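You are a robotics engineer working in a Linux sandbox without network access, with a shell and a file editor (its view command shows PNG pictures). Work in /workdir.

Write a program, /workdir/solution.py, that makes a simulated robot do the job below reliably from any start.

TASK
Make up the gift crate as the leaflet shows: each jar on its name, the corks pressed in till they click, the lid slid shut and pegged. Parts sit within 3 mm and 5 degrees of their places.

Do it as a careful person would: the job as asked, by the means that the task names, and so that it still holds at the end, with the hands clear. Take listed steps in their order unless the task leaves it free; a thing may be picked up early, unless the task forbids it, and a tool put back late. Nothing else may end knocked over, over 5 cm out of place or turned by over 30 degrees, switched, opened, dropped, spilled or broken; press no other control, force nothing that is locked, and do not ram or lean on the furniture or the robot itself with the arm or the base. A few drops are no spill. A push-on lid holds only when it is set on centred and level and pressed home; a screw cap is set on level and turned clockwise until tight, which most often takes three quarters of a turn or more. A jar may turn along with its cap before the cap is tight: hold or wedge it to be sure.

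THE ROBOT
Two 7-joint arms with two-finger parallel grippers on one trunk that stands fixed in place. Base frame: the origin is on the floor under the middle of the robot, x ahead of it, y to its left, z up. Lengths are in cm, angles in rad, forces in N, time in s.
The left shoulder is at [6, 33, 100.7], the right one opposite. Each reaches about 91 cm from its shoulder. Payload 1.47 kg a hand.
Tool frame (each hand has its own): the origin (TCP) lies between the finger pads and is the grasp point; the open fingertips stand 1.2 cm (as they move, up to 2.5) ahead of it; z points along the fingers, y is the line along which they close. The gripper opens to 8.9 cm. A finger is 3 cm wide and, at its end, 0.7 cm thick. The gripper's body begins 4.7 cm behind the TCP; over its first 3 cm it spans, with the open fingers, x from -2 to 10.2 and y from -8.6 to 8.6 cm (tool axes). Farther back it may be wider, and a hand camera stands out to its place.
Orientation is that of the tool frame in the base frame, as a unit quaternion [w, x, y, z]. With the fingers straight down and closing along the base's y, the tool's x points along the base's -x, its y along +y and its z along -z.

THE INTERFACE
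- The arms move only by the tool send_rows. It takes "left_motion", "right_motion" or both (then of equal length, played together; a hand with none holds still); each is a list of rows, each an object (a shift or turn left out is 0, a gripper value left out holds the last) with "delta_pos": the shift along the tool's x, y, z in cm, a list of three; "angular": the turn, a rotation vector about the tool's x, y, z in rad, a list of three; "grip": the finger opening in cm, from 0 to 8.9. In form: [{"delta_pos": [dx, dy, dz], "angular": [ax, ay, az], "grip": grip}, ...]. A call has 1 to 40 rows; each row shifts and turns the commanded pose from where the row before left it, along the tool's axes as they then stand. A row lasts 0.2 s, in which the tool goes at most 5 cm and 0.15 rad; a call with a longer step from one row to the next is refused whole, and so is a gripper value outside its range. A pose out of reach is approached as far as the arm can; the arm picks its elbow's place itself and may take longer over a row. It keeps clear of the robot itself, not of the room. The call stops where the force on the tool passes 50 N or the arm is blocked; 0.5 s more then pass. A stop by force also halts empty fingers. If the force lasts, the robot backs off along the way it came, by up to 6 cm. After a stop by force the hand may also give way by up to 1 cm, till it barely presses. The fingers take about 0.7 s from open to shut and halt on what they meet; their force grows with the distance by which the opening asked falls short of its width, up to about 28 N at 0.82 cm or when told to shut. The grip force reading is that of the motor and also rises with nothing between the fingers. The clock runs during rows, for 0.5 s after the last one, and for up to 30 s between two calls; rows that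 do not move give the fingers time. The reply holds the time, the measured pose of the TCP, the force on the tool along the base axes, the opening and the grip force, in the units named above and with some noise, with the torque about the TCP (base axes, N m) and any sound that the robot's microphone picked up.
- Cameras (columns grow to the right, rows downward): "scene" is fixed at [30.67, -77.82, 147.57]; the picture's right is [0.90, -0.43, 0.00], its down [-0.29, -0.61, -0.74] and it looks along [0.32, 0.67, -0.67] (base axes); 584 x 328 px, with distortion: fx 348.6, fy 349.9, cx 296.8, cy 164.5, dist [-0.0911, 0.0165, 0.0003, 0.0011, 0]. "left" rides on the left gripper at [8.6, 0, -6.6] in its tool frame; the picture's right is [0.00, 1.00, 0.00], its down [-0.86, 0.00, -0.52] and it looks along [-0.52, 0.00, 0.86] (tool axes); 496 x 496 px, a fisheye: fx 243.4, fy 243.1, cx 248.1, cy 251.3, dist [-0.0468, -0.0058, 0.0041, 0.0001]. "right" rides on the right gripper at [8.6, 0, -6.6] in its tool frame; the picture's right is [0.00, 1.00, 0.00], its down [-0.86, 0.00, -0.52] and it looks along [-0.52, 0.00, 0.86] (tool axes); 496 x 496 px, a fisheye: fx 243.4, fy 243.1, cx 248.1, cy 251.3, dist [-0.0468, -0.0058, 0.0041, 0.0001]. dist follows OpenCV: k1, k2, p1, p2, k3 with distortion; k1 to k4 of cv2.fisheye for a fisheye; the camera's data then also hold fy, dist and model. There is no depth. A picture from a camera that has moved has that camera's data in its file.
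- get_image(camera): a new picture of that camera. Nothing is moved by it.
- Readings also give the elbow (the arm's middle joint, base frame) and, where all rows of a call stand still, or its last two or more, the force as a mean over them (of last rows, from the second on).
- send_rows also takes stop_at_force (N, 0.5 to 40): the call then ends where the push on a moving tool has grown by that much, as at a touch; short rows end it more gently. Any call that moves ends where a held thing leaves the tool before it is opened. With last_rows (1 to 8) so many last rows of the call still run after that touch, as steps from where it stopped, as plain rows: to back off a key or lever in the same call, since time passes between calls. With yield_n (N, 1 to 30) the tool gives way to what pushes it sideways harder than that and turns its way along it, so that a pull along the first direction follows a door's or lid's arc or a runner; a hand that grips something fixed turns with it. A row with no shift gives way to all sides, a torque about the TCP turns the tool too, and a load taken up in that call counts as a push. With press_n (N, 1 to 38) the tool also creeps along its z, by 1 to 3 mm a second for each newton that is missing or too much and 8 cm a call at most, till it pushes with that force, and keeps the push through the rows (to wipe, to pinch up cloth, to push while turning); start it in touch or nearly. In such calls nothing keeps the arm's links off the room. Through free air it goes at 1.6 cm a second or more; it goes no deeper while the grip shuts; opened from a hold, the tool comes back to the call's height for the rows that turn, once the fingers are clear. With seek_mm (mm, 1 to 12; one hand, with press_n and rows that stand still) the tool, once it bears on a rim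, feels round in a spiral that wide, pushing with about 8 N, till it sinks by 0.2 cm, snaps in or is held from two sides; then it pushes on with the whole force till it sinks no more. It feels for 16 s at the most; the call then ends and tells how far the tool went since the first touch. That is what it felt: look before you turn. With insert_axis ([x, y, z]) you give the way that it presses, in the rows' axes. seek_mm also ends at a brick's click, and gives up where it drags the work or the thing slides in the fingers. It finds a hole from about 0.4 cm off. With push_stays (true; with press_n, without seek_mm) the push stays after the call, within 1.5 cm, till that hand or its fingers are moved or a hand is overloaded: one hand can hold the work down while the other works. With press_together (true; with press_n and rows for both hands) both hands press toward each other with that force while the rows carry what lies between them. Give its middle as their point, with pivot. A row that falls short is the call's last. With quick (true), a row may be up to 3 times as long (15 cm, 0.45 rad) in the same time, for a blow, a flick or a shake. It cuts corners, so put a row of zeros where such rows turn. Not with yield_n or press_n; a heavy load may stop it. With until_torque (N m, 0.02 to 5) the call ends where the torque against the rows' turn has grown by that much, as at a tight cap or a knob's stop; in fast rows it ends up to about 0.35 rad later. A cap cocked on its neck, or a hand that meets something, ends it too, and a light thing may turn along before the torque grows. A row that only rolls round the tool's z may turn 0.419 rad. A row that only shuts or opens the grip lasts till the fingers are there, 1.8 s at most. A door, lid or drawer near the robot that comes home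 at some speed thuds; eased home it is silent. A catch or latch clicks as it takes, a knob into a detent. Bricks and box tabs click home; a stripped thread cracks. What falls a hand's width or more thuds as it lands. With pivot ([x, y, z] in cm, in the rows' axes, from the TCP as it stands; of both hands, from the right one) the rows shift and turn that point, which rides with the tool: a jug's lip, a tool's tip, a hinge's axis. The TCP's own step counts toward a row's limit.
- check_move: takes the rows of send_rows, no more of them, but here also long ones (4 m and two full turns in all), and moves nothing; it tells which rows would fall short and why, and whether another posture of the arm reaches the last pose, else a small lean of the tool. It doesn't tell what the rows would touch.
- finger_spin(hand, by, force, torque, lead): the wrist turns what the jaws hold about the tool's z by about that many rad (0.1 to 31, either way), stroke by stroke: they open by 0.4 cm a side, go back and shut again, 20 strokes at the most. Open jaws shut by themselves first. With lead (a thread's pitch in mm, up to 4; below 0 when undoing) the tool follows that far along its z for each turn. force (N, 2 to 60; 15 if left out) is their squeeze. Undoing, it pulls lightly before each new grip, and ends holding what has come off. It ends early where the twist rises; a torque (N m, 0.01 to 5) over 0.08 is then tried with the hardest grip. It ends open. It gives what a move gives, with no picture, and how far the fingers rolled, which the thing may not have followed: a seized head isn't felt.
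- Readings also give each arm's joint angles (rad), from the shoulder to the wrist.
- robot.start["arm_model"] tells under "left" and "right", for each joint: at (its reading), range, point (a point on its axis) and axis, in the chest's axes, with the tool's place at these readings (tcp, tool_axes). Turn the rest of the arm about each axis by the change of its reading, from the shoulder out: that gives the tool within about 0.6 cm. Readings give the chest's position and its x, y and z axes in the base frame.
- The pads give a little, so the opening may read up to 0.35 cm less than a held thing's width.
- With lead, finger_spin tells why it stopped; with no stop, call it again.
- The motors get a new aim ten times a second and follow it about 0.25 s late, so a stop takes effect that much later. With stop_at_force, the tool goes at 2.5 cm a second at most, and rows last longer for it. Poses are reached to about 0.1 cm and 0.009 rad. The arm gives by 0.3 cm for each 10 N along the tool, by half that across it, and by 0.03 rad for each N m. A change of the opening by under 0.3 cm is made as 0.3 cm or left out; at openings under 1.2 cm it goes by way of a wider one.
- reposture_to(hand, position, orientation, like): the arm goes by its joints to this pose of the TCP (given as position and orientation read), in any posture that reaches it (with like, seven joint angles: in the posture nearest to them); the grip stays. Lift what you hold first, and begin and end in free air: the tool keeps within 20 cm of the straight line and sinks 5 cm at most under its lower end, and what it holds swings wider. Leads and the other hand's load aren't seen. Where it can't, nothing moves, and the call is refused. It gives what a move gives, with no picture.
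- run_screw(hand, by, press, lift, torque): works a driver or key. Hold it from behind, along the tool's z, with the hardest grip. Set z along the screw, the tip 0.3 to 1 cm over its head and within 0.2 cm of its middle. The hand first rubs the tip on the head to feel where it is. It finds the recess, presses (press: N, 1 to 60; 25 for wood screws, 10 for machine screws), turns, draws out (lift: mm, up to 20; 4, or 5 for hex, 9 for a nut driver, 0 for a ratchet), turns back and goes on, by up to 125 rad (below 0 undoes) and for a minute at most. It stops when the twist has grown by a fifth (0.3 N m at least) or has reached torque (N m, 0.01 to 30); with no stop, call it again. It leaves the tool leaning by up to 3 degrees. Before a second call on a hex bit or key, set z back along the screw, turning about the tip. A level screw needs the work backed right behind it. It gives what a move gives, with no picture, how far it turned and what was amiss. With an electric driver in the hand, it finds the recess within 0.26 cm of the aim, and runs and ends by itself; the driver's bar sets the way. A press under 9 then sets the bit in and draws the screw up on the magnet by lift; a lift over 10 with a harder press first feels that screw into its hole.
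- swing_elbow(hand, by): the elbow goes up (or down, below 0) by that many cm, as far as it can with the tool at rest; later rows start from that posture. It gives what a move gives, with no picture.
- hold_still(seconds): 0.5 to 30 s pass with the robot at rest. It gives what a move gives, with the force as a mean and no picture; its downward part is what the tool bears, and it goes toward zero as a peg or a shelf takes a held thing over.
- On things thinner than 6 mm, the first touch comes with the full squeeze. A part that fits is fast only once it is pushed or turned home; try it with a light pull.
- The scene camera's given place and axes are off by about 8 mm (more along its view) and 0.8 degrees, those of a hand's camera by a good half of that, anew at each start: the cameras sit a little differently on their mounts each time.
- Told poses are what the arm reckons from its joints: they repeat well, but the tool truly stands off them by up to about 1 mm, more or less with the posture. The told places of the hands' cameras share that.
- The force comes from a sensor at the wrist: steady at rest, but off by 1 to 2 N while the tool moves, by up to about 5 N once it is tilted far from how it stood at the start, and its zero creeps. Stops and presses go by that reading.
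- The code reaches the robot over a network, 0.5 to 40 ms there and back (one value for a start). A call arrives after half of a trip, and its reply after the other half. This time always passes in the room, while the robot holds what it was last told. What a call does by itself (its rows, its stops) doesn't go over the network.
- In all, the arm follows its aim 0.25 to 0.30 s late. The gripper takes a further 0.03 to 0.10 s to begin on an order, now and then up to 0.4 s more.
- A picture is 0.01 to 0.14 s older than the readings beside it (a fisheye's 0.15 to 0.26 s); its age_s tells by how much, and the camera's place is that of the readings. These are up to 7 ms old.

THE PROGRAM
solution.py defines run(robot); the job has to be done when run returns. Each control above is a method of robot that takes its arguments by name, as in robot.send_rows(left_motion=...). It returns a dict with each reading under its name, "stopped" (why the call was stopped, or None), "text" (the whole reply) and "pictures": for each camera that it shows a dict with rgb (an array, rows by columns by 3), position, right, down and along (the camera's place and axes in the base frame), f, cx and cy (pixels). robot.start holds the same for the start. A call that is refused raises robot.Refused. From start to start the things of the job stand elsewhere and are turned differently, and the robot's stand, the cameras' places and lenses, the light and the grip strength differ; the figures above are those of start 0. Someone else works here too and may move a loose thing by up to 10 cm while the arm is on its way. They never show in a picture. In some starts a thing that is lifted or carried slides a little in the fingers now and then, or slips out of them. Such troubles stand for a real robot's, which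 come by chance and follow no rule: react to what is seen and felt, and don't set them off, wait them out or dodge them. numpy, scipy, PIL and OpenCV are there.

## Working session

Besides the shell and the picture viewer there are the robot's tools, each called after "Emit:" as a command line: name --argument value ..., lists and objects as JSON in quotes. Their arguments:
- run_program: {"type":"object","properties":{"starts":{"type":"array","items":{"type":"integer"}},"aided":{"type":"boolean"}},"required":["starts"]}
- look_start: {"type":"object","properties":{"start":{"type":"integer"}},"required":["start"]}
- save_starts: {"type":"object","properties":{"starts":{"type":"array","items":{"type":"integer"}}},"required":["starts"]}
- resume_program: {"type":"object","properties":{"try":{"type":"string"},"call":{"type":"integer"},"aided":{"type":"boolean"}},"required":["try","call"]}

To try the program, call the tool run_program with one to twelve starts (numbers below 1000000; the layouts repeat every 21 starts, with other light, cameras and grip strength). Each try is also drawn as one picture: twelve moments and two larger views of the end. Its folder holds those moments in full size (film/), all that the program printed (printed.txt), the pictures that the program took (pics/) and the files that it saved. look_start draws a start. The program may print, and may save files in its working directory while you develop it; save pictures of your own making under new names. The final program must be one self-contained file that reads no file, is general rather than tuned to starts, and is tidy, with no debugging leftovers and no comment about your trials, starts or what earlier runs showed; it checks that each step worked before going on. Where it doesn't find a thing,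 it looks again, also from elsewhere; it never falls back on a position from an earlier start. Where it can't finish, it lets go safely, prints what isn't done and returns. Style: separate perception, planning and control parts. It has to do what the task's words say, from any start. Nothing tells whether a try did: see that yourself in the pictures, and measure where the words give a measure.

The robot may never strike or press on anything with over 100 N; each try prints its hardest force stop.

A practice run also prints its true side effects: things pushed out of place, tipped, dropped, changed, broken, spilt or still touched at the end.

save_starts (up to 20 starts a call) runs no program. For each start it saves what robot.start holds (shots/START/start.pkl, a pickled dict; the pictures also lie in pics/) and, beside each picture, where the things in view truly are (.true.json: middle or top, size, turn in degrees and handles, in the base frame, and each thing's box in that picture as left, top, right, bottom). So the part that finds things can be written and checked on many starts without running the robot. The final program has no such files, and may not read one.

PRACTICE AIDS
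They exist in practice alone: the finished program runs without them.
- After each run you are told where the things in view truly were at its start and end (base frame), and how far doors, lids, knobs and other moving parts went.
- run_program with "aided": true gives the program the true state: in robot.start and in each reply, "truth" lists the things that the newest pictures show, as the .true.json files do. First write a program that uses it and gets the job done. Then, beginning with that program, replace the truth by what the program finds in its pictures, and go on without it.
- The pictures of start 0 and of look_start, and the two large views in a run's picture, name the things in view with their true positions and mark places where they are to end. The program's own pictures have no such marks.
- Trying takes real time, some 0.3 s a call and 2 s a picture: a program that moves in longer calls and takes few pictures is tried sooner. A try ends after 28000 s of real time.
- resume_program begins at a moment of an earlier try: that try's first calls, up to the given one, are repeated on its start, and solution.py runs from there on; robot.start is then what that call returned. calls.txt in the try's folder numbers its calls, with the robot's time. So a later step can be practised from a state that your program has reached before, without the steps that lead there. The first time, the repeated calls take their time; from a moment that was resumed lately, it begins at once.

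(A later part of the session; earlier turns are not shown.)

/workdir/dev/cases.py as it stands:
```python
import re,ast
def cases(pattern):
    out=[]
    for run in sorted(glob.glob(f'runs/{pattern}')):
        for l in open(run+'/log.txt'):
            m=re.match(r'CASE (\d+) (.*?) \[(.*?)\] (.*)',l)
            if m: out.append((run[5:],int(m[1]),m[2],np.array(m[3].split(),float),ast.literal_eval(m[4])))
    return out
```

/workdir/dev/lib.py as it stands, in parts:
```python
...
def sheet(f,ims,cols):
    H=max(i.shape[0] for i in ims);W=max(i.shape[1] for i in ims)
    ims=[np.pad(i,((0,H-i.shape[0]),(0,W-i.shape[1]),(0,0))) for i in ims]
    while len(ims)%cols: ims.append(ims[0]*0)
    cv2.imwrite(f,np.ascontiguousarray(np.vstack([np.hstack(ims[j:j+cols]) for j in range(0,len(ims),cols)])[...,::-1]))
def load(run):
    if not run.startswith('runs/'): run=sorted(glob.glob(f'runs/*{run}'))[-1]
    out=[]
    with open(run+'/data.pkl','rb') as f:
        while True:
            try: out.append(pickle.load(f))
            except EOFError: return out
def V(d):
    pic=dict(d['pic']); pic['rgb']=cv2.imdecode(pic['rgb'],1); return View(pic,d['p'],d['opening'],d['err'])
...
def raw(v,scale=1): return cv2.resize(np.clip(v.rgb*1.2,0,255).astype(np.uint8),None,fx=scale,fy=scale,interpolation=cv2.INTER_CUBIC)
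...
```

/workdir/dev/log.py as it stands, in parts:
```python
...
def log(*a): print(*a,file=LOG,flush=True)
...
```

Emit:
run_program --starts '[48,49,50,51,52,53]' --aided true

```text
start 48: the program ran to its end; ended at 3162 s after 1352 calls; force stops 0; side effects: none; picture: runs/022_start48/film.png
truly, at the start (base frame, cm): gift crate middle [70.8, -3.1, 77.7], turned -90.0 degrees; long divider middle [55.8, -3.3, 76.2], turned -101.0 degrees; short divider middle [58.5, -28.4, 76.2], turned 0.0 degrees; short divider middle [58.5, -32.8, 76.2], turned 0.0 degrees; short divider middle [58.4, -37.2, 76.2], turned 0.0 degrees; pesto jar middle [86.0, 28.1, 76.6], turned -114.0 degrees; olive jar middle [78.7, 32.9, 76.6], turned -116.0 degrees; pepper jar middle [85.7, 18.1, 76.6], turned -81.0 degrees; honey jar middle [74.7, 19.3, 76.6], turned -69.0 degrees; salt jar middle [67.9, 38.2, 76.1], turned -110.0 degrees; chilli jar middle [67.1, 29.2, 76.1], turned -63.0 degrees; juniper jar middle [74.5, 26.1, 76.1], turned -83.0 degrees; saffron jar middle [67.2, 19.8, 76.1], turned -85.0 degrees; sliding lid middle [73.6, -37.1, 75.0], turned -91.0 degrees; lid peg middle [56.1, -49.4, 76.6], turned -80.0 degrees; lid peg middle [60.0, -48.7, 76.6], turned -80.0 degrees
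truly, at the end (base frame, cm): gift crate middle [71.1, -2.5, 77.7], turned -90.0 degrees; sliding lid middle [71.1, -2.9, 81.4], turned -90.0 degrees; lid peg middle [56.0, -49.4, 76.6], turned -80.0 degrees; lid peg middle [67.2, -15.7, 81.4], turned -64.0 degrees; peg block middle [58.0, -49.0, 75.3], turned 10.0 degrees; divider rack middle [58.5, -32.9, 74.8], turned 0.0 degrees; divider rest middle [55.9, -3.4, 74.8], turned -101.0 degrees
gave up peg 1
The crate is made up.
cpu 431 pics 441 calls 1352

start 49: the program ran to its end; ended at 1867 s after 866 calls; force stops 1, the hardest at 73 N; side effects: none; picture: runs/022_start49/film.png
truly, at the start (base frame, cm): gift crate middle [71.5, -3.6, 77.7], turned -85.0 degrees; long divider middle [55.9, -1.8, 76.2], turned -91.0 degrees; short divider middle [58.0, -28.8, 76.2], turned 1.0 degrees; short divider middle [58.1, -33.2, 76.2], turned 1.0 degrees; short divider middle [58.2, -37.6, 76.2], turned 1.0 degrees; pesto jar middle [75.4, 39.3, 76.6], turned -124.0 degrees; olive jar middle [78.6, 29.4, 76.6], turned -56.0 degrees; pepper jar middle [79.3, 21.2, 76.6], turned -88.0 degrees; honey jar middle [78.5, 15.2, 76.6], turned -98.0 degrees; salt jar middle [66.9, 37.7, 76.1], turned -96.0 degrees; chilli jar middle [71.0, 30.9, 76.1], turned -103.0 degrees; juniper jar middle [70.6, 21.7, 76.1], turned -77.0 degrees; saffron jar middle [70.1, 15.5, 76.1], turned -88.0 degrees; sliding lid middle [75.3, -40.4, 75.0], turned -94.0 degrees; lid peg middle [55.6, -47.0, 76.6], turned -59.0 degrees; lid peg middle [59.1, -45.0, 76.6], turned -59.0 degrees
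truly, at the end (base frame, cm): gift crate middle [71.8, -3.6, 77.7], turned -87.0 degrees; sliding lid middle [71.8, -4.0, 81.4], turned -87.0 degrees; lid peg middle [68.5, -17.0, 81.5], turned -41.0 degrees; lid peg middle [76.5, -16.5, 81.5], turned -77.0 degrees; peg block middle [57.4, -46.0, 75.3], turned 31.0 degrees; divider rack middle [58.1, -33.3, 74.8], turned 0.0 degrees
solution.py:916: RuntimeWarning: invalid value encountered in divide
  edge = ((np.minimum(agree, 0.8) - 0.15) * weights * seen).sum(1) / weights.sum(1)
The crate is made up.
cpu 155 pics 215 calls 866

start 50: the program ran to its end; ended at 604 s after 279 calls; force stops 0; side effects: none; picture: runs/022_start50/film.png
truly, at the start (base frame, cm): gift crate middle [72.2, -4.2, 77.7], turned -88.0 degrees; long divider middle [57.1, -9.1, 76.2], turned -67.0 degrees; short divider middle [58.1, -27.1, 76.2], turned -2.0 degrees; short divider middle [57.9, -31.5, 76.2], turned -2.0 degrees; short divider middle [57.7, -35.9, 76.2], turned -2.0 degrees; pesto jar middle [83.6, 35.3, 76.6], turned -98.0 degrees; olive jar middle [74.6, 33.8, 76.6], turned -97.0 degrees; pepper jar middle [77.9, 26.2, 76.6], turned -77.0 degrees; honey jar middle [74.6, 17.8, 76.6], turned -63.0 degrees; salt jar middle [67.2, 40.8, 76.1], turned -112.0 degrees; chilli jar middle [67.0, 30.6, 76.1], turned -108.0 degrees; juniper jar middle [67.4, 22.0, 76.1], turned -91.0 degrees; saffron jar middle [66.3, 14.7, 76.1], turned -109.0 degrees; sliding lid middle [74.1, -38.1, 75.0], turned -90.0 degrees; lid peg middle [57.2, -48.8, 76.6], turned -68.0 degrees; lid peg middle [60.9, -47.3, 76.6], turned -68.0 degrees
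truly, at the end (base frame, cm): gift crate middle [72.3, -4.2, 77.7], turned -84.0 degrees; long divider middle [72.2, -3.8, 76.4], turned -84.0 degrees; short divider middle [74.0, -12.8, 78.0], turned 9.0 degrees; short divider middle [71.5, 2.5, 76.4], turned 6.0 degrees; short divider middle [72.2, -3.8, 76.4], turned 6.0 degrees; pesto jar middle [83.6, 35.3, 76.6], turned -98.0 degrees; olive jar middle [74.6, 33.8, 76.6], turned -97.0 degrees; pepper jar middle [77.9, 26.2, 76.6], turned -77.0 degrees; honey jar middle [74.6, 17.8, 76.6], turned -63.0 degrees; salt jar middle [67.2, 40.8, 76.1], turned -112.0 degrees; chilli jar middle [67.0, 30.6, 76.1], turned -108.0 degrees; juniper jar middle [67.4, 22.0, 76.1], turned -91.0 degrees; saffron jar middle [66.3, 14.7, 76.1], turned -109.0 degrees; sliding lid middle [74.1, -38.1, 75.0], turned -90.0 degrees; lid peg middle [57.2, -48.8, 76.6], turned -68.0 degrees; lid peg middle [60.9, -47.3, 76.6], turned -68.0 degrees
gave up short divider 3
Not done: short divider 3, bringing the crate within reach, the pesto jar, the olive jar, the pepper jar, the honey jar, the salt jar, the chilli jar, the juniper jar, the saffron jar, the salt jar's cork, the chilli jar's cork, the juniper jar's cork, the saffron jar's cork, the last check of the jars, the lid, peg 1, peg 2.
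cpu 61 pics 90 calls 279

start 51: the program ran to its end; ended at 826 s after 364 calls; force stops 0; side effects: none; picture: runs/022_start51/film.png
truly, at the start (base frame, cm): gift crate middle [70.4, -4.8, 77.7], turned -87.0 degrees; long divider middle [57.7, -2.9, 76.2], turned -88.0 degrees; short divider middle [57.7, -28.3, 76.2], turned 3.0 degrees; short divider middle [57.9, -32.7, 76.2], turned 3.0 degrees; short divider middle [58.1, -37.1, 76.2], turned 3.0 degrees; pesto jar middle [76.9, 40.9, 76.6], turned -105.0 degrees; olive jar middle [82.0, 28.9, 76.6], turned -123.0 degrees; pepper jar middle [75.1, 23.7, 76.6], turned -99.0 degrees; honey jar middle [77.8, 16.4, 76.6], turned -63.0 degrees; salt jar middle [69.6, 37.1, 76.1], turned -99.0 degrees; chilli jar middle [70.2, 30.1, 76.1], turned -88.0 degrees; juniper jar middle [65.9, 22.9, 76.1], turned -74.0 degrees; saffron jar middle [70.5, 14.3, 76.1], turned -97.0 degrees; sliding lid middle [77.0, -38.3, 75.0], turned -90.0 degrees; lid peg middle [53.4, -43.8, 76.6], turned -92.0 degrees; lid peg middle [57.4, -43.9, 76.6], turned -92.0 degrees
truly, at the end (base frame, cm): gift crate middle [69.8, -7.4, 77.7], turned -88.0 degrees; long divider middle [69.8, -7.0, 76.4], turned -88.0 degrees; short divider middle [57.7, -28.3, 76.2], turned 3.0 degrees; short divider middle [71.7, -13.8, 77.4], turned 55.0 degrees; short divider middle [58.1, -37.1, 76.2], turned 3.0 degrees; pesto jar middle [76.9, 40.9, 76.6], turned -105.0 degrees; olive jar middle [82.0, 28.9, 76.6], turned -123.0 degrees; pepper jar middle [75.1, 23.7, 76.6], turned -99.0 degrees; honey jar middle [77.8, 16.4, 76.6], turned -63.0 degrees; salt jar middle [69.6, 37.1, 76.1], turned -99.0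 degrees; chilli jar middle [70.2, 30.1, 76.1], turned -88.0 degrees; juniper jar middle [65.9, 22.9, 76.1], turned -74.0 degrees; saffron jar middle [70.5, 14.3, 76.1], turned -97.0 degrees; sliding lid middle [77.0, -38.3, 75.0], turned -90.0 degrees; lid peg middle [53.4, -43.8, 76.6], turned -92.0 degrees; lid peg middle [57.4, -43.9, 76.6], turned -92.0 degrees
gave up short divider 1
Not done: short divider 1, short divider 2, short divider 3, bringing the crate within reach, the pesto jar, the olive jar, the pepper jar, the honey jar, the salt jar, the chilli jar, the juniper jar, the saffron jar, the salt jar's cork, the chilli jar's cork, the juniper jar's cork, the saffron jar's cork, the last check of the jars, the lid, peg 1, peg 2.
cpu 137 pics 149 calls 364

start 52: the program ran to its end; ended at 394 s after 165 calls; force stops 0; side effects: none; picture: runs/022_start52/film.png
truly, at the start (base frame, cm): gift crate middle [72.0, -4.6, 77.7], turned -93.0 degrees; long divider middle [54.4, -8.2, 76.2], turned -98.0 degrees; short divider middle [57.0, -27.6, 76.2], turned 4.0 degrees; short divider middle [57.3, -32.0, 76.2], turned 4.0 degrees; short divider middle [57.6, -36.4, 76.2], turned 4.0 degrees; pesto jar middle [83.4, 34.5, 76.6], turned -68.0 degrees; olive jar middle [82.5, 20.8, 76.6], turned -70.0 degrees; pepper jar middle [75.4, 26.7, 76.6], turned -86.0 degrees; honey jar middle [88.0, 12.6, 76.6], turned -124.0 degrees; salt jar middle [70.3, 38.3, 76.1], turned -119.0 degrees; chilli jar middle [68.7, 28.8, 76.1], turned -74.0 degrees; juniper jar middle [65.9, 21.8, 76.1], turned -70.0 degrees; saffron jar middle [72.7, 19.4, 76.1], turned -107.0 degrees; sliding lid middle [77.1, -37.0, 75.0], turned -89.0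 degrees; lid peg middle [57.6, -43.9, 76.6], turned -79.0 degrees; lid peg middle [61.5, -43.1, 76.6], turned -79.0 degrees
truly, at the end (base frame, cm): gift crate middle [70.3, -3.7, 77.7], turned -94.0 degrees; long divider middle [50.8, -1.4, 74.4], turned -37.0 degrees; short divider middle [57.0, -27.6, 76.2], turned 4.0 degrees; short divider middle [57.3, -32.0, 76.2], turned 4.0 degrees; short divider middle [57.6, -36.4, 76.2], turned 4.0 degrees; pesto jar middle [83.4, 34.5, 76.6], turned -68.0 degrees; olive jar middle [82.5, 20.8, 76.6], turned -70.0 degrees; pepper jar middle [75.4, 26.7, 76.6], turned -86.0 degrees; honey jar middle [88.0, 12.6, 76.6], turned -124.0 degrees; salt jar middle [70.3, 38.3, 76.1], turned -119.0 degrees; chilli jar middle [68.7, 28.8, 76.1], turned -74.0 degrees; juniper jar middle [65.9, 21.8, 76.1], turned -70.0 degrees; saffron jar middle [72.7, 19.4, 76.1], turned -107.0 degrees; sliding lid middle [77.1, -37.0, 75.0], turned -89.0 degrees; lid peg middle [57.6, -43.9, 76.6], turned -79.0 degrees; lid peg middle [61.5, -43.1, 76.6], turned -79.0 degrees
gave up the long divider
Not done: the long divider, short divider 1, short divider 2, short divider 3, bringing the crate within reach, the pesto jar, the olive jar, the pepper jar, the honey jar, the salt jar, the chilli jar, the juniper jar, the saffron jar, the salt jar's cork, the chilli jar's cork, the juniper jar's cork, the saffron jar's cork, the last check of the jars, the lid, peg 1, peg 2.
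cpu 66 pics 58 calls 165

start 53: the program ran to its end; ended at 896 s after 417 calls; force stops 0; side effects: none; picture: runs/022_start53/film.png
truly, at the start (base frame, cm): gift crate middle [69.1, -4.5, 77.7], turned -87.0 degrees; long divider middle [56.1, -1.2, 76.2], turned -86.0 degrees; short divider middle [58.2, -26.7, 76.2], turned -6.0 degrees; short divider middle [57.8, -31.1, 76.2], turned -6.0 degrees; short divider middle [57.3, -35.4, 76.2], turned -6.0 degrees; pesto jar middle [88.0, 38.1, 76.6], turned -77.0 degrees; olive jar middle [81.8, 31.0, 76.6], turned -72.0 degrees; pepper jar middle [84.7, 23.6, 76.6], turned -118.0 degrees; honey jar middle [76.4, 15.6, 76.6], turned -73.0 degrees; salt jar middle [74.7, 40.8, 76.1], turned -104.0 degrees; chilli jar middle [68.2, 32.8, 76.1], turned -91.0 degrees; juniper jar middle [72.1, 24.4, 76.1], turned -91.0 degrees; saffron jar middle [68.2, 16.2, 76.1], turned -114.0 degrees; sliding lid middle [75.8, -37.0, 75.0], turned -96.0 degrees; lid peg middle [57.7, -43.1, 76.6], turned -109.0 degrees; lid peg middle [61.5, -44.4, 76.6], turned -109.0 degrees
truly, at the end (base frame, cm): gift crate middle [65.6, -5.3, 77.7], turned -78.0 degrees; long divider middle [65.5, -4.9, 76.4], turned -78.0 degrees; short divider middle [58.3, -26.5, 76.2], turned -7.0 degrees; short divider middle [57.4, -30.9, 76.2], turned -7.0 degrees; short divider middle [57.3, -35.3, 76.2], turned -7.0 degrees; pesto jar middle [88.0, 38.1, 76.6], turned -77.0 degrees; olive jar middle [81.8, 31.0, 76.6], turned -72.0 degrees; pepper jar middle [84.7, 23.6, 76.6], turned -118.0 degrees; honey jar middle [76.4, 15.6, 76.6], turned -73.0 degrees; salt jar middle [74.7, 40.8, 76.1], turned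 -104.0 degrees; chilli jar middle [68.2, 32.8, 76.1], turned -91.0 degrees; juniper jar middle [72.1, 24.4, 76.1], turned -91.0 degrees; saffron jar middle [68.2, 16.2, 76.1], turned -114.0 degrees; sliding lid middle [75.8, -37.0, 75.0], turned -96.0 degrees; lid peg middle [57.7, -43.1, 76.6], turned -109.0 degrees; lid peg middle [61.5, -44.4, 76.6], turned -109.0 degrees
gave up short divider 1
Not done: short divider 1, short divider 2, short divider 3, bringing the crate within reach, the pesto jar, the olive jar, the pepper jar, the honey jar, the salt jar, the chilli jar, the juniper jar, the saffron jar, the salt jar's cork, the chilli jar's cork, the juniper jar's cork, the saffron jar's cork, the last check of the jars, the lid, peg 1, peg 2.
cpu 39 pics 106 calls 417
```

```bash
cd /workdir && cat > dev/s.sh <<'E'
#!/bin/bash
# summary of a run's events: dev/s.sh run [from] [to]
grep -nE "^(STEP|DROP|FOUND|PRINT|GAVEUP|ERROR|REFUSED)|plan_(handover|layout|shove)" /workdir/runs/$1/log.txt | awk -F: -v a=${2:-0} -v b=${3:-99999} '$1>=a && $1<=b' | awk '/STEP/{s=$0; next} {if(s){print s; s=""}; print}' | cut -c1-${4:-200}
E
chmod +x dev/s.sh; cat dev/l.sh; for s in 50 51 52 53; do echo == $s; dev/s.sh 022_start$s; done
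```

```text
#!/bin/bash
# l.sh run from to [width] : log lines between call numbers, shortened
f=$(ls -d runs/*$1 | tail -1)/log.txt
awk -v a=$2 -v b=$3 '/^#[0-9]+ /{n=substr($1,2)+0} n>=a&&n<=b' $f | sed -E 's/:[0-9]+//g; '"${5:-s/J\[[^]]*\]//;}"' s/>(travel>move|rise>move)/>mv/; s/look_at>look/look_at/; s/ +/ /g; s/\[ /[/g; s/ \]/]/g; s/stopped in row [0-9]+ \([a-z ]+\): the force on the tool changed.*/TOUCH/; s/ (r|l) [a-z_]+>([a-z_]+>[a-z_>]+)/ \1 \2/; s/-0\. /0 /g; s/\. / /g; s/\.\]/]/g' | cut -c1-${4:-170}
== 50
136:STEP 5 the long divider after call 67
150:DROP long divider call 77 [56.79 -8.35 80.94]
151:PRINT Trouble with the long divider: the long divider slipped out of the fingers.
152:STEP 5 the long divider after call 77
169:FOUND long divider pic 27 [57.14 -9.16 76.1 ] crate [  3.55 -15.58   2.1 ] tilt 0 true 0 err [ 0.04 -0.06 -0.1 ]
256:STEP 8 short divider 3 after call 156
272:DROP short divider call 168 [69.47 -9.85 87.69]
273:PRINT Trouble with short divider 3: the short divider slipped out of the fingers.
274:STEP 8 short divider 3 after call 168
341:FOUND short divider pic 68 [ 79.54 -37.06  75.97] crate [33.78  3.48  1.97] tilt 36 true 89 err [  5.54 -24.26  -2.03]
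346:PRINT Trouble with short divider 3: the short divider or a neighbour has moved.
347:STEP 8 short divider 3 after call 223
375:FOUND short divider pic 79 [ 79.58 -38.05  75.97] crate [34.79  3.49  1.97] tilt 143 true 89 err [  5.58 -25.25  -2.03]
378:   plan_handover right c1.5 w0.3/1.7 [ 0.64  0.   -1.03] z[-0.35 -0.    0.94] y[-0.  1. -0.] -> left c2.9 w0.3/2.0 [-3.84  0.    4.61] z[ 0.34  0.   -0.94] y[ 0. -1.  0.] at [60.44 -1.69 90.4 ] 1.
386:PRINT Trouble with short divider 3: the fingers did not close on the short divider.
387:STEP 8 short divider 3 after call 250
394:   plan_handover right c1.5 w0.3/1.7 [ 0.64  0.   -1.03] z[-0.35 -0.    0.94] y[-0.  1. -0.] -> left c2.9 w0.3/2.0 [-3.84  0.    4.61] z[ 0.34  0.   -0.94] y[ 0. -1.  0.] at [60.44 -1.69 90.4 ] 0.
402:PRINT Trouble with short divider 3: the fingers did not close on the short divider.
403:STEP 8 short divider 3 after call 259
410:   plan_handover right c1.5 w0.3/1.7 [ 0.64  0.   -1.03] z[-0.35 -0.    0.94] y[-0.  1. -0.] -> left c2.9 w0.3/2.0 [-3.84  0.    4.61] z[ 0.34  0.   -0.94] y[ 0. -1.  0.] at [60.44 -1.69 90.4 ] 0.
418:PRINT Trouble with short divider 3: the fingers did not close on the short divider.
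419:STEP 8 short divider 3 after call 268
426:   plan_handover right c1.5 w0.3/1.7 [ 0.64  0.   -1.03] z[-0.35 -0.    0.94] y[-0.  1. -0.] -> left c2.9 w0.3/2.0 [-3.84  0.    4.61] z[ 0.34  0.   -0.94] y[ 0. -1.  0.] at [60.44 -1.69 90.4 ] 0.
434:PRINT Trouble with short divider 3: the fingers did not close on the short divider.
435:STEP 8 short divider 3 after call 277
438:GAVEUP short divider 3 fit_divider
439:STEP 8 short divider 3 after call 279
440:PRINT Not done: short divider 3, bringing the crate within reach, the pesto jar, the olive jar, the pepper jar, the honey jar, the salt jar, the chilli jar, the juniper jar, the saffron jar, the s
441:PRINT cpu 61 pics 90 calls 279
== 51
4:STEP 1 calibrating the right camera after call 2
36:PRINT Trouble with calibrating the right camera: the crate moved between the views.
198:STEP 6 short divider 1 after call 101
214:DROP short divider call 113 [64.23 -8.96 87.79]
215:PRINT Trouble with short divider 1: the short divider slipped out of the fingers.
216:STEP 6 short divider 1 after call 113
252:FOUND short divider pic 46 [76.29 -0.91 81.63] crate [-5.96  6.7   7.63] tilt 43 true 68 err [ 4.59 12.89  4.13]
261:PRINT Trouble with short divider 1: the fingers did not close on the short divider.
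262:STEP 6 short divider 1 after call 146
357:FOUND short divider pic 81 [69.65 -2.31 76.4 ] crate [-4.7   0.04  2.4 ] tilt 0 true 68 err [-2.05 11.49 -1.1 ]
360:   plan_handover None 0.0s
389:   plan_shove [-3.25  0.    0.  ] 4.9s
394:PRINT Trouble with short divider 1: the short divider is not under the fingers.
395:STEP 6 short divider 1 after call 220
488:FOUND short divider pic 115 [75.38 -3.01 82.72] crate [-3.85  5.72  8.72] tilt 48 true 68 err [ 3.68 10.79  5.32]
498:PRINT Trouble with short divider 1: the fingers did not close on the short divider.
499:STEP 6 short divider 1 after call 298
539:FOUND short divider pic 130 [69.86 -5.32 75.97] crate [-1.69  0.18  1.97] tilt 4 true 68 err [-1.84  8.48 -1.43]
542:   plan_handover None 0.0s
575:   plan_shove [-3.25  0.    0.  ] 15.4s
577:PRINT Trouble with short divider 1: no way to get at the short divider.
578:STEP 6 short divider 1 after call 327
616:FOUND short divider pic 144 [76.66  0.21 81.11] crate [-7.03  7.11  7.11] tilt 31 true 68 err [ 4.96 14.01  3.71]
626:PRINT Trouble with short divider 1: the fingers did not close on the short divider.
627:STEP 6 short divider 1 after call 363
629:GAVEUP short divider 1 fit_divider
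630:STEP 6 short divider 1 after call 364
631:PRINT Not done: short divider 1, short divider 2, short divider 3, bringing the crate within reach, the pesto jar, the olive jar, the pepper jar, the honey jar, the salt jar, the chilli jar, the j
632:PRINT cpu 137 pics 149 calls 364
== 52
41:STEP 2 calibrating the left camera after call 18
74:PRINT Trouble with calibrating the left camera: the crate moved between the views.
168:STEP 5 the long divider after call 78
182:DROP long divider call 88 [54.32 -8.56 87.87]
183:PRINT Trouble with the long divider: the long divider slipped out of the fingers.
184:STEP 5 the long divider after call 88
200:FOUND long divider pic 32 [51.52 -7.86 74.51] crate [  5.8  -18.46   0.51] tilt 100 true 101 err [ 0.02 -0.06  0.01]
203:   plan_handover left c1.2 w3.6/5.0 [-2.11  2.24  1.8 ] z[ 0. -1.  0.] y[0. 0. 1.] -> right c0.2 w0.3/2.0 [3.2  0.   4.25] z[ 0.  0. -1.] y[ 0. -1.  0.] at [60.96  1.27 84.79] 2.1s
212:PRINT Trouble with the long divider: the fingers did not close on the long divider.
213:STEP 5 the long divider after call 106
233:FOUND long divider pic 39 [50.53 -7.64 74.48] crate [  5.69 -19.42   0.48] tilt 100 true 99 err [0.03 0.06 0.08]
236:   plan_handover left c1.2 w3.6/5.0 [-2.11  2.28  1.79] z[ 0. -1.  0.] y[-0. -0.  1.] -> right c0.2 w0.3/2.0 [3.2  0.   4.25] z[ 0.  0. -1.] y[ 0. -1.  0.] at [60.96  1.27 84.78] 2.5s
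247:PRINT Trouble with the long divider: the long divider slipped out of the fingers.
248:STEP 5 the long divider after call 129
275:FOUND long divider pic 49 [50.89 -1.38 75.36] crate [ -0.59 -19.56   1.36] tilt 92 true 93 err [0.09 0.02 0.96]
278:   plan_handover left c0.1 w3.6/5.0 [-0.15 -1.62  1.8 ] z[ 0.09  1.   -0.  ] y[-0. -0.  1.] -> right c0.5 w0.3/2.0 [-6.4   0.    4.25] z[ 0.  0. -1.] y[0. 1. 0.] at [61.1   1.27 85.68] 2.6s
284:PRINT Trouble with the long divider: the long divider or a neighbour has moved.
285:STEP 5 the long divider after call 152
292:   plan_handover left c0.1 w3.6/5.0 [-0.15 -1.62  1.8 ] z[ 0.09  1.   -0.  ] y[-0. -0.  1.] -> right c0.5 w0.3/2.0 [-6.4   0.    4.25] z[ 0.  0. -1.] y[0. 1. 0.] at [61.1   1.27 85.68] 2.4s
297:PRINT Trouble with the long divider: the long divider or a neighbour has moved.
298:STEP 5 the long divider after call 158
305:   plan_handover left c0.1 w3.6/5.0 [-0.15 -1.62  1.8 ] z[ 0.09  1.   -0.  ] y[-0. -0.  1.] -> right c0.5 w0.3/2.0 [-6.4   0.    4.25] z[ 0.  0. -1.] y[0. 1. 0.] at [61.1   1.27 85.68] 2.4s
310:PRINT Trouble with the long divider: the long divider or a neighbour has moved.
311:STEP 5 the long divider after call 164
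313:GAVEUP the long divider fit_divider
314:STEP 5 the long divider after call 165
315:PRINT Not done: the long divider, short divider 1, short divider 2, short divider 3, bringing the crate within reach, the pesto jar, the olive jar, the pepper jar, the honey jar, the salt jar, the
316:PRINT cpu 66 pics 58 calls 165
== 53
125:STEP 5 the long divider after call 58
138:DROP long divider call 67 [56.03 -1.11 80.39]
139:PRINT Trouble with the long divider: the long divider slipped out of the fingers.
140:STEP 5 the long divider after call 67
156:FOUND long divider pic 26 [56.03 -1.11 76.09] crate [ -3.6  -12.87   2.09] tilt 180 true 0 err [-0.07 -0.01 -0.11]
159:   plan_handover left c0.4 w0.3/1.7 [-1.05 -0.   -1.15] z[ 0. -0.  1.] y[-0.  1. -0.] -> right c0.2 w0.3/2.0 [3.2  0.   4.25] z[ 0.  0. -1.] y[ 0. -1.  0.] at [61.    1.8  91.43] 0.9s
191:STEP 6 short divider 1 after call 105
247:PRINT Trouble with short divider 1: the short divider did not go down its guides.
248:STEP 6 short divider 1 after call 148
314:PRINT Trouble with short divider 1: the short divider did not go down its guides.
315:STEP 6 short divider 1 after call 200
380:PRINT Trouble with short divider 1: the short divider did not go down its guides.
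381:STEP 6 short divider 1 after call 251
447:PRINT Trouble with short divider 1: the short divider did not go down its guides.
448:STEP 6 short divider 1 after call 303
514:PRINT Trouble with short divider 1: the short divider did not go down its guides.
515:STEP 6 short divider 1 after call 355
580:PRINT Trouble with short divider 1: the short divider did not go down its guides.
581:STEP 6 short divider 1 after call 406
592:GAVEUP short divider 1 fit_divider
593:STEP 6 short divider 1 after call 415
596:PRINT Not done: short divider 1, short divider 2, short divider 3, bringing the crate within reach, the pesto jar, the olive jar, the pepper jar, the honey jar, the salt jar, the chilli jar, the j
597:PRINT cpu 39 pics 106 calls 417
```

```bash
cd /workdir && cat dev/pv.py dev/lib.py dev/t_fall.py | head -120; grep -nE "seek_fallen|fit " runs/022_start50/log.txt | sed -n '/seek_fallen/,$p' | grep -A2 seek_fallen | head -40 | cut -c1-170
```

```text
# pv.py run scale cols n1 n2 ... : show logged pictures
exec(open('/workdir/dev/lib.py').read())
D=load(sys.argv[1]); ims=[]
for n in sys.argv[4:]:
    im=raw(V(D[int(n)]),float(sys.argv[2])); cv2.putText(im,n,(5,20),0,0.7,(255,255,0),2); ims.append(im)
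sheet('v/a.png',ims,int(sys.argv[3]))
import glob,pickle,time,sys
for _f in sorted(glob.glob('/workdir/src/*.py')): exec(compile(open(_f).read(),_f,'exec'))
np.set_printoptions(precision=3,suppress=True,linewidth=170)
def mkview(d,err=np.zeros(6)): return View(d['pic'],d['read'][d['side']+'_position'],d['read'][d['side']+'_grip_width'],err)
def truth(d,name):
    T=d['truth'] if isinstance(d['truth'],list) else d['truth']['things']
    return [t for t in T if t['name']==name]
def draw(view,items,scale=2,blockers=(),mask=False,crop=None):
    im=cv2.resize(np.clip(view.rgb*1.3,0,255).astype(np.uint8),None,fx=scale,fy=scale,interpolation=cv2.INTER_CUBIC)
    pts=[]
    for shape,frame in items:
        m=Matches(view,shape,frame,2,blockers); ok=m.agreeing(frame); uv=(view.project(frame(m.points))+0.5)*scale-0.5; pts.append(uv)
        for p,o in zip(uv,ok): cv2.circle(im,tuple(np.round(p*8).astype(int)),8,(0,255,0) if o else (255,0,255),-1,cv2.LINE_AA,3)
    if mask:
        for s in gripper_solids(view.opening):
            c=s.placed(view.tool).corners()
            for i in range(8):
                for j in (1,2,4):
                    if not i&j: cv2.polylines(im,[np.round((view.project(line(c[i],c[i|j],0.5))+.5)*scale).astype(np.int32)],False,(0,255,255),1)
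    if crop is not None:
        c=np.round((view.project(crop[0])+.5)*scale).astype(int); r=crop[1]
        im=np.pad(im,((r,r),(r,r),(0,0)))[max(c[1],0):max(c[1],0)+2*r,max(c[0],0):max(c[0],0)+2*r]
    return im
def sheet(f,ims,cols):
    H=max(i.shape[0] for i in ims);W=max(i.shape[1] for i in ims)
    ims=[np.pad(i,((0,H-i.shape[0]),(0,W-i.shape[1]),(0,0))) for i in ims]
    while len(ims)%cols: ims.append(ims[0]*0)
    cv2.imwrite(f,np.ascontiguousarray(np.vstack([np.hstack(ims[j:j+cols]) for j in range(0,len(ims),cols)])[...,::-1]))
def load(run):
    if not run.startswith('runs/'): run=sorted(glob.glob(f'runs/*{run}'))[-1]
    out=[]
    with open(run+'/data.pkl','rb') as f:
        while True:
            try: out.append(pickle.load(f))
            except EOFError: return out
def V(d):
    pic=dict(d['pic']); pic['rgb']=cv2.imdecode(pic['rgb'],1); return View(pic,d['p'],d['opening'],d['err'])
def shape_of(n): return {'crate':CRATE,'cork':CORK,'lid':LID,'long divider':LONG_DIVIDER,'short divider':SHORT_DIVIDER,'peg':PEG}.get(n) or JARS[n.split()[0]]
def S(d):
    sc=Scene(); st=d.get('state')
    if not st:
        for n,p,R,packed in d['things']:
            t=sc.add(n,shape_of(n),Frame(p,R)); t.stand=[]
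            if n=='crate': sc.crate=t
            if packed: t.set(Frame(p,R),sc.crate)
        if d['hold']: sc.held=min([t for t in sc.things if t.name==d['hold'][0]],key=lambda t:np.linalg.norm(t.frame.p-d['p']))
        return sc
    SO=lambda L:[Solid(Frame(*f),h,r) for f,h,r in L]; sc.fixtures=SO(st['fixtures'])
    for n,f,packed,lost,stand in st['things']:
        t=sc.add(n,shape_of(n),Frame())
        if n=='crate': sc.crate=t
        t.local,t.carrier,t.lost,t.stand=Frame(*f),sc.crate if packed else None,lost,SO(stand)
    if st['held'] is not None: sc.held=sc.things[st['held']]
    return sc
def holder(d):
    """side, tool frame, hold, opening of the hand that holds"""
    for k,(e,h,pose,hold,op) in d['state']['hands'].items():
        if hold: return k,Frame(*pose),Frame(*hold),op
def raw(v,scale=1): return cv2.resize(np.clip(v.rgb*1.2,0,255).astype(np.uint8),None,fx=scale,fy=scale,interpolation=cv2.INTER_CUBIC)
def states(run):
    run=sorted(glob.glob(f'runs/*{run}'))[-1]; out=[]
    with open(run+'/states.pkl','rb') as f:
        while True:
            try: out.append(pickle.load(f))
            except EOFError: return out
# t_fall.py pattern case...   (no cases: all but lids)
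exec(open('/workdir/dev/lib.py').read()); exec(open('dev/cases.py').read())
C=cases(sys.argv[1]); ks=[int(a) for a in sys.argv[2:]] or [k for k,c in enumerate(C) if c[2]!='lid']
def one(k):
    run,n,name,p,T=C[k]; D=load(run); views=[V(D[n+j]) for j in range(1,5)]; sc=S(D[n]); t=[t for t in sc.things if t.lost][-1]
    first=S(D[min(22,n-1)])
    for u in sc.things: u.stand=[]
    sc.crate.stand=[s.placed(u.frame) for u in first.things if u.stand for s in u.shape.stand]
    t0=time.time(); c=np.array(T['centre']) if T else p
    score,f=seek_fallen(views,t.shape,sc.painted(t),Relief([s.grown(-0.1) for s in sc.solids(t)],0),c,10)
    fit=Fit(views,t.shape,f,[(0,.3),(1,.3),(2,.3),(3,.1),(4,.1),(5,.1)],sc.solids(t),(3,2),Frame(f(t.shape.sketch.middle)),t.shape.silhouette)
    g=fit.frame; m=g(t.shape.sketch.middle)
    line_=f"{k} {name[:7]} sc{score:.2f} sh{fit.share:.2f} z{m[2]:.1f} tilt{np.degrees(f.tilt):.0f}/{np.degrees(g.tilt):.0f} "+(f"true {T['tilt']} err {(m-T['centre']).round(1)}" if T else '')+f' {time.time()-t0:.0f}s'
    im=draw(views[2],[],2); sk=t.shape.sketch
    for s in t.shape.silhouette:
        for q in (views[2].project(g(s.trace(g.local(views[2].eye.p),0.4)[0]))+.5)*2: cv2.circle(im,tuple(np.round(q*8).astype(int)),7,(0,255,0),-1,cv2.LINE_AA,3)
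    cv2.circle(im,tuple(((views[2].project(g([0,0,t.shape.heights[1]]))+.5)*2).astype(int)),4,(255,0,255),-1)
    r=120 if t.shape.round else 240; q=((views[2].project(m)+.5)*2).astype(int).clip(0,991); im=cv2.resize(np.pad(im,((r,r),(r,r),(0,0)))[q[1]:q[1]+2*r,q[0]:q[0]+2*r],(200,200),interpolation=cv2.INTER_AREA)
    cv2.putText(im,str(k),(3,16),0,0.6,(255,255,0),2); return line_,im
from multiprocessing import Pool
R=Pool(2).map(one,ks,1); print('\n'.join(r[0] for r in R)); sheet('v/a.png',[r[1] for r in R],7)
166:   seek_fallen score 0.48 [56.82 -8.99 76.91] tilt 0 5.3s
167:   fit wood13 [57.13 -9.16 74.3 ] y112.8 t0.1 moved [ 0.31 -0.17 -0.8 ] n444 sh0.92 dbt0.04 long divider err [ 0.03 -0.05]
168:   fit wood13 [57.14 -9.16 74.3 ] y112.8 t0.0 moved [ 0.01 -0.01  0.  ] n443 sh0.92 dbt0.04 long divider err [ 0.04 -0.06]
--
287:   seek_fallen score 0.42 [78.52 -8.93 82.59] tilt 128 3.2s
288:   fit wood6 [77.24 -9.37 83.64] y-86.8 t128.3 moved [ 0.13 -0.36 -0.06] n94 sh0.52 dbt0.07 
297:   seek_fallen score 0.44 [77.62 -2.81 82.62] tilt 54 3.4s
298:   fit wood6 [79.23 -2.29 81.13] y-84.4 t53.2 moved [ 0.16  0.36 -0.44] n85 sh0.46 dbt0.12 
307:   seek_fallen score 0.26 [67.62 -8.17 80.5 ] tilt 127 3.1s
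308:   fit wood6 [66.36 -8.35 81.58] y-83.3 t127.4 moved [ 0.16  0.01 -0.  ] n119 sh0.50 dbt0.09 
318:   seek_fallen score 0.24 [72.16  2.38 76.5 ] tilt 165 3.5s
319:   fit wood6 [71.74  2.49 78.01] y95.9 t161.7 moved [ 0.06  0.15 -0.22] n85 sh0.75 dbt0.09 
329:   seek_fallen score 0.43 [72.3   8.83 82.7 ] tilt 54 3.4s
330:   fit wood6 [70.68  9.93 81.1 ] y-142.3 t58.7 moved [-0.32  0.45 -0.54] n91 sh0.47 dbt0.10 
339:   seek_fallen score 0.44 [ 79.77 -37.16  75.86] tilt 36 3.6s
340:   fit wood6 [ 80.61 -37.07  74.38] y-90.3 t36.5 moved [-0.2  -0.   -0.02] n160 sh0.58 dbt0.15 
345:   fit wood6 [ 80.5  -36.81  74.52] y-90.4 t36.5 moved [-0.11  0.26  0.  ] n42 sh0.58 dbt0.12 
--
363:   seek_fallen score 0.33 [ 80.07 -33.94  75.86] tilt 27 3.2s
364:   fit wood6 [ 80.72 -34.16  74.21] y-90.2 t28.9 moved [-0.18 -0.21 -0.05] n146 sh0.61 dbt0.12 
373:   seek_fallen score 0.40 [ 79.78 -38.27  75.83] tilt 144 3.4s
374:   fit wood6 [ 78.5  -38.04  77.18] y-90.3 t143.1 moved [-0.24  0.32 -0.11] n161 sh0.59 dbt0.18 
381:   fit wood6 [ 78.61 -38.    77.41] y-90.5 t143.1 moved [0.11 0.04 0.  ] n34 sh0.47 dbt0.30 
```

```bash
cd /workdir && dev/l.sh 022_start50 168 185 130 | grep PIC; dev/l.sh 022_start51 113 130 130 | grep -E "PIC|seek_f"
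```

```text
#171 PIC 47 r locate>glance>look_at 
#173 PIC 48 r locate>find_fallen>find_fallen>seek>look_at 
#175 PIC 49 r locate>find_fallen>find_fallen>seek>look_at 
#177 PIC 50 r locate>find_fallen>find_fallen>seek>look_at 
#179 PIC 51 r locate>find_fallen>find_fallen>seek>look_at 
#181 PIC 52 r locate>find_fallen>find_fallen>seek>look_at 
#183 PIC 53 r locate>find_fallen>find_fallen>seek>look_at 
#185 PIC 54 r locate>find_fallen>find_fallen>seek>look_at 
#116 PIC 37 r locate>glance>look_at 
#118 PIC 38 r locate>find_fallen>find_fallen>seek>look_at 
#120 PIC 39 r locate>find_fallen>find_fallen>seek>look_at 
#122 PIC 40 r locate>find_fallen>find_fallen>seek>look_at 
#124 PIC 41 r locate>find_fallen>find_fallen>seek>look_at 
 seek_fallen score 0.37 [77.88 0.21 79.72] tilt 31 3.2s
#126 PIC 42 r locate>find_fallen>find_fallen>seek>look_at 
#128 PIC 43 r locate>find_fallen>find_fallen>seek>look_at 
#130 PIC 44 r locate>find_fallen>find_fallen>seek>look_at 
```

```bash
cd /workdir && export OMP_NUM_THREADS=1 && rm -f v/a.png && python3 - <<'E'
exec(open('/workdir/dev/lib.py').read())
ims=[]
for run,ns in (('022_start50',(48,49,50,51)),('022_start51',(38,39,40,41))):
    D=load(run); ims+=[raw(V(D[n]),0.9) for n in ns]
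sheet('v/a.png',ims,4)
E
```

```text
(no output)
```

View /workdir/v/a.png

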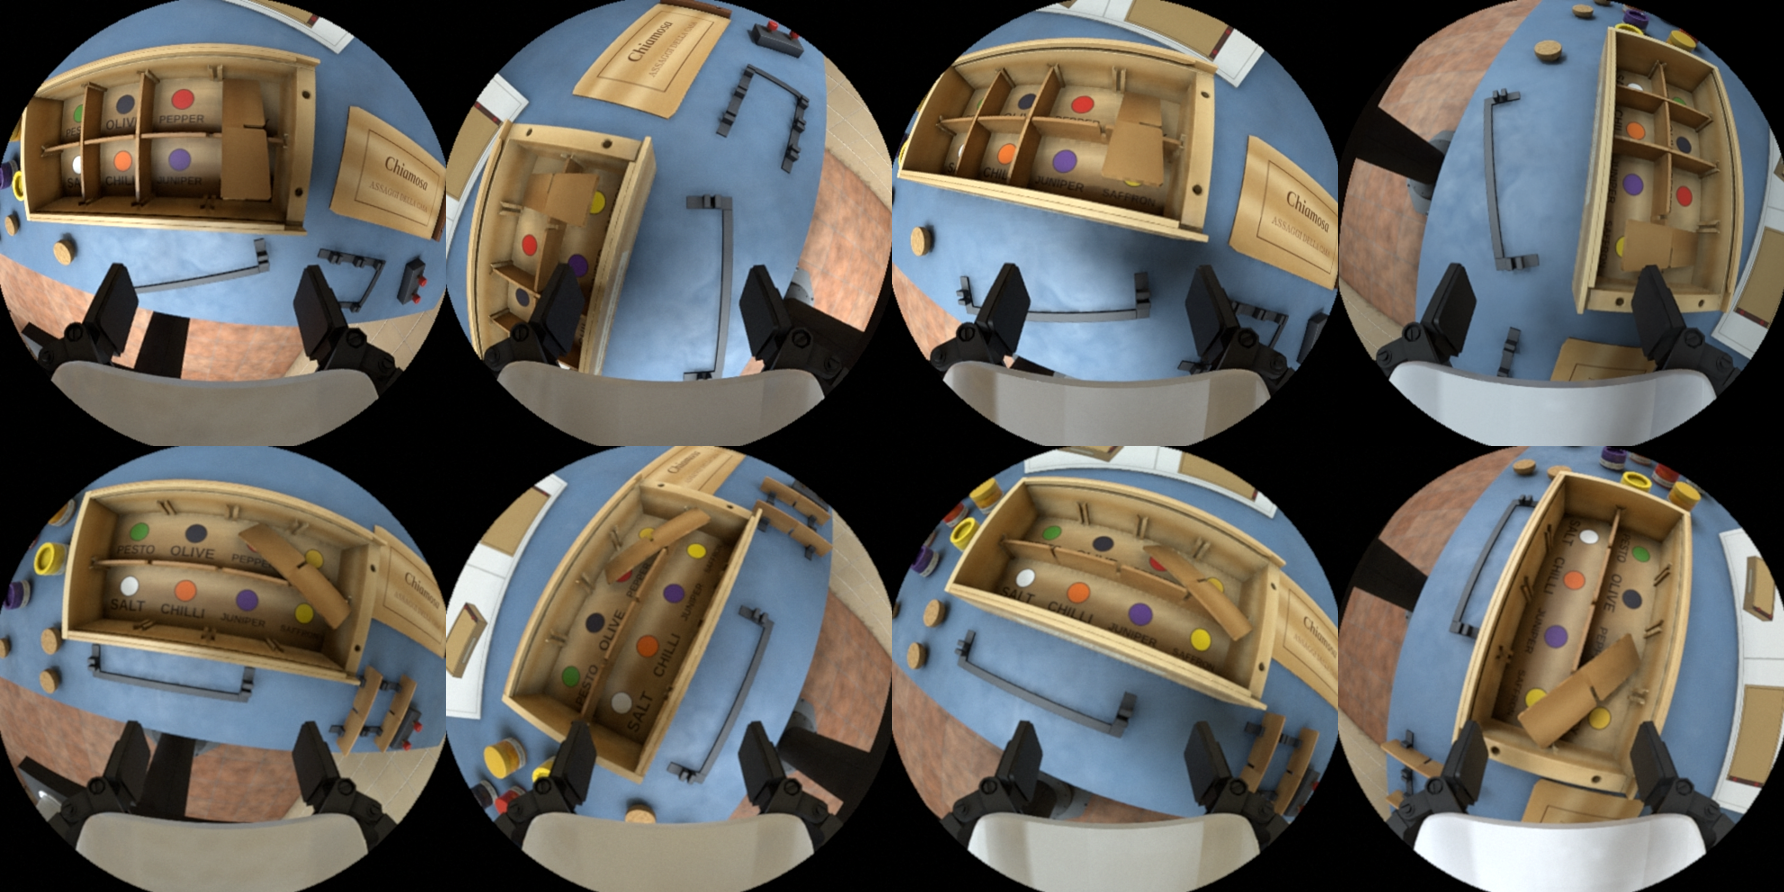

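```bash
cd /workdir && for s in 48 49; do echo == $s; dev/s.sh 022_start$s 0 99999 150 | grep -v "^[0-9]*:STEP" | sed -E 's/plan_handover (left|right) (c[0-9.]+ w[0-9./]+).*-> (left|right) (c[0-9.]+ w[0-9./]+).*/HO \1 \2 -> \4/; s/PRINT Trouble with //; s/ +/ /g'; done
```

```text
== 48
133:DROP long divider call 63 [55.86 -3.55 80.53]
134:the long divider: the long divider slipped out of the fingers.
151:FOUND long divider pic 24 [55.93 -3.41 76.13] crate [ 0.56 -14.99 2.13] tilt 0 true 0 err [ 0.03 -0.01 -0.07]
224:DROP short divider call 130 [ 55.61 -28.45 87.67]
225:short divider 2: the short divider slipped out of the fingers.
242:FOUND short divider pic 40 [ 58.58 -28.52 76.16] crate [ 25.57 -12.59 2.16] tilt 0 true 0 err [ 0.08 -0.02 -0.04]
369:DROP olive jar call 235 [74.06 1.52 89.94]
370:the olive jar: the olive jar slipped out of the fingers.
401:FOUND olive jar pic 67 [74.87 5.57 82.55] crate [-8.36 3.82 8.55] tilt 0 true 0 err [-0.03 0.07 0.05]
469:DROP honey jar call 303 [73.25 19.38 87.04]
470:the honey jar: the honey jar slipped out of the fingers.
490:FOUND honey jar pic 82 [74.55 19.21 76.65] crate [-22.03 3.65 2.65] tilt 0 true 0 err [-0.05 0.01 0.05]
608:DROP juniper jar call 399 [70.78 7.89 89.37]
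609:the juniper jar: the juniper jar slipped out of the fingers.
645:FOUND juniper jar pic 107 [71.65 17.29 76.1 ] crate [-20.19 0.66 2.1 ] tilt 0 true 0 err [-0.05 0.09 0. ]
657:the juniper jar: the juniper jar slipped out of the fingers.
678:FOUND juniper jar pic 114 [71.64 17.29 76.1 ] crate [-20.11 0.69 2.1 ] tilt 0 true 0 err [0.04 0.09 0. ]
766:DROP cork call 504 [59.26 16.79 79.37]
767:the salt jar's cork: the cork slipped out of the fingers.
786:FOUND cork pic 131 [58.51 16.82 74.95] crate [-19.86 -12.44 0.95] tilt 0 []
832:DROP cork call 550 [58.68 23.38 83.16]
833:the chilli jar's cork: the cork slipped out of the fingers.
853:FOUND cork pic 141 [58.32 23.51 74.95] crate [-26.54 -12.61 0.95] tilt 0 []
937:DROP cork call 625 [58.34 8.35 86.26]
938:the saffron jar's cork: the cork slipped out of the fingers.
969:FOUND cork pic 159 [57.13 15.93 74.95] crate [-18.96 -13.91 0.95] tilt 0 []
1193:DROP peg call 797 [ 59.78 -48.75 82.23]
1194:peg 1: the peg slipped out of the fingers.
1333:peg 1: the peg is nowhere to be seen.
1473:peg 1: the peg is nowhere to be seen.
1629:peg 1: the peg is nowhere to be seen.
1783:peg 1: the peg is nowhere to be seen.
1935:peg 1: the peg is nowhere to be seen.
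1938:GAVEUP peg 1 set_peg
1953:DROP peg call 1320 [ 56.13 -49.48 82.42]
1954:peg 2: the peg slipped out of the fingers.
1971:FOUND peg pic 434 [ 59.94 -48.76 76.68] crate [ 46.41 -11.66 2.68] tilt 0 true 0 err [-0.06 -0.06 0.08]
1998:PRINT The crate is made up.
1999:PRINT cpu 431 pics 441 calls 1352
== 49
197:DROP short divider call 112 [65.36 -8.4 87.7 ]
198:short divider 2: the short divider slipped out of the fingers.
226:FOUND short divider pic 39 [ 58.63 -18.86 74.15] crate [ 14.63 -13.86 0.15] tilt 90 true 90 err [-0.07 -0.06 0.05]
229: HO right c0.8 w3.6/5.0 -> c0.3 w0.3/2.0
276:DROP short divider call 169 [ 55.03 -37.6 85.21]
277:short divider 3: the short divider slipped out of the fingers.
296:FOUND short divider pic 50 [ 59.07 -37.65 76.72] crate [ 33.17 -14.76 2.72] tilt 9 true 9 err [ 0.07 -0.05 -0.08]
365:the olive jar: the olive jar or a neighbour has moved.
403:FOUND olive jar pic 71 [75.48 33.89 76.65] crate [-36.96 7.56 2.65] tilt 0 true 0 err [-0.02 -0.01 0.05]
413:DROP olive jar call 259 [75.31 33.93 82.28]
414:the olive jar: the olive jar slipped out of the fingers.
434:FOUND olive jar pic 77 [75.42 33.85 76.65] crate [-36.89 7.48 2.65] tilt 0 true 0 err [ 0.02 -0.05 0.05]
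542:DROP salt jar call 348 [67.61 37.67 81.72]
543:the salt jar: the salt jar slipped out of the fingers.
564:FOUND salt jar pic 97 [66.5 37.57 76.1 ] crate [-41.36 -1.07 2.1 ] tilt 0 true 0 err [ 0. -0.03 0. ]
605:DROP chilli jar call 389 [68.41 11.59 89.23]
606:the chilli jar: the chilli jar slipped out of the fingers.
642:FOUND chilli jar pic 112 [69.51 18.57 80.3 ] crate [-22.15 0.32 6.3 ] tilt 0 true 0 err [ 0.01 -0.03 -0. ]
682:DROP juniper jar call 437 [70.59 21.8 81.87]
683:the juniper jar: the juniper jar slipped out of the fingers.
702:FOUND juniper jar pic 123 [70.39 21.26 76.1 ] crate [-24.79 1.43 2.1 ] tilt 0 true 0 err [-0.01 -0.04 0. ]
860:DROP cork call 566 [59.06 31.91 83.05]
861:the juniper jar's cork: the cork slipped out of the fingers.
880:FOUND cork pic 148 [59.61 31.91 74.95] crate [-36.28 -8.46 0.95] tilt 0 []
1029:DROP lid call 675 [ 74.17 -53.02 79.18]
1030:the lid: the lid slipped out of the fingers.
1050:FOUND lid pic 174 [ 75.28 -40.43 74.97] crate [37.1 1.21 0.97] tilt 0 true 0 err [-0.12 -0.03 -0.03]
1120:DROP peg call 739 [ 59.22 -44.05 90.29]
1121:peg 1: the peg slipped out of the fingers.
1151:FOUND peg pic 194 [ 63.51 -54.92 74.66] crate [ 50.89 -11.48 0.66] tilt 82 true 81 err [-0.09 -0.12 0.06]
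1154: plan_handover None 0.0s
1155: plan_layout None 0.0s
1156: plan_layout [ 57.15 -16.59 74.35] 0.0s
1183: plan_handover None 0.0s
1184: plan_layout [64.91 12.97 74.35] 0.0s
1209: plan_handover None 0.0s
1210: plan_layout [62.92 14.97 74.35] 0.0s
1237: HO left c1.5 w0.5/1.9 -> c1.1 w1.6/3.0
1296:PRINT The crate is made up.
1297:PRINT cpu 155 pics 215 calls 866
```

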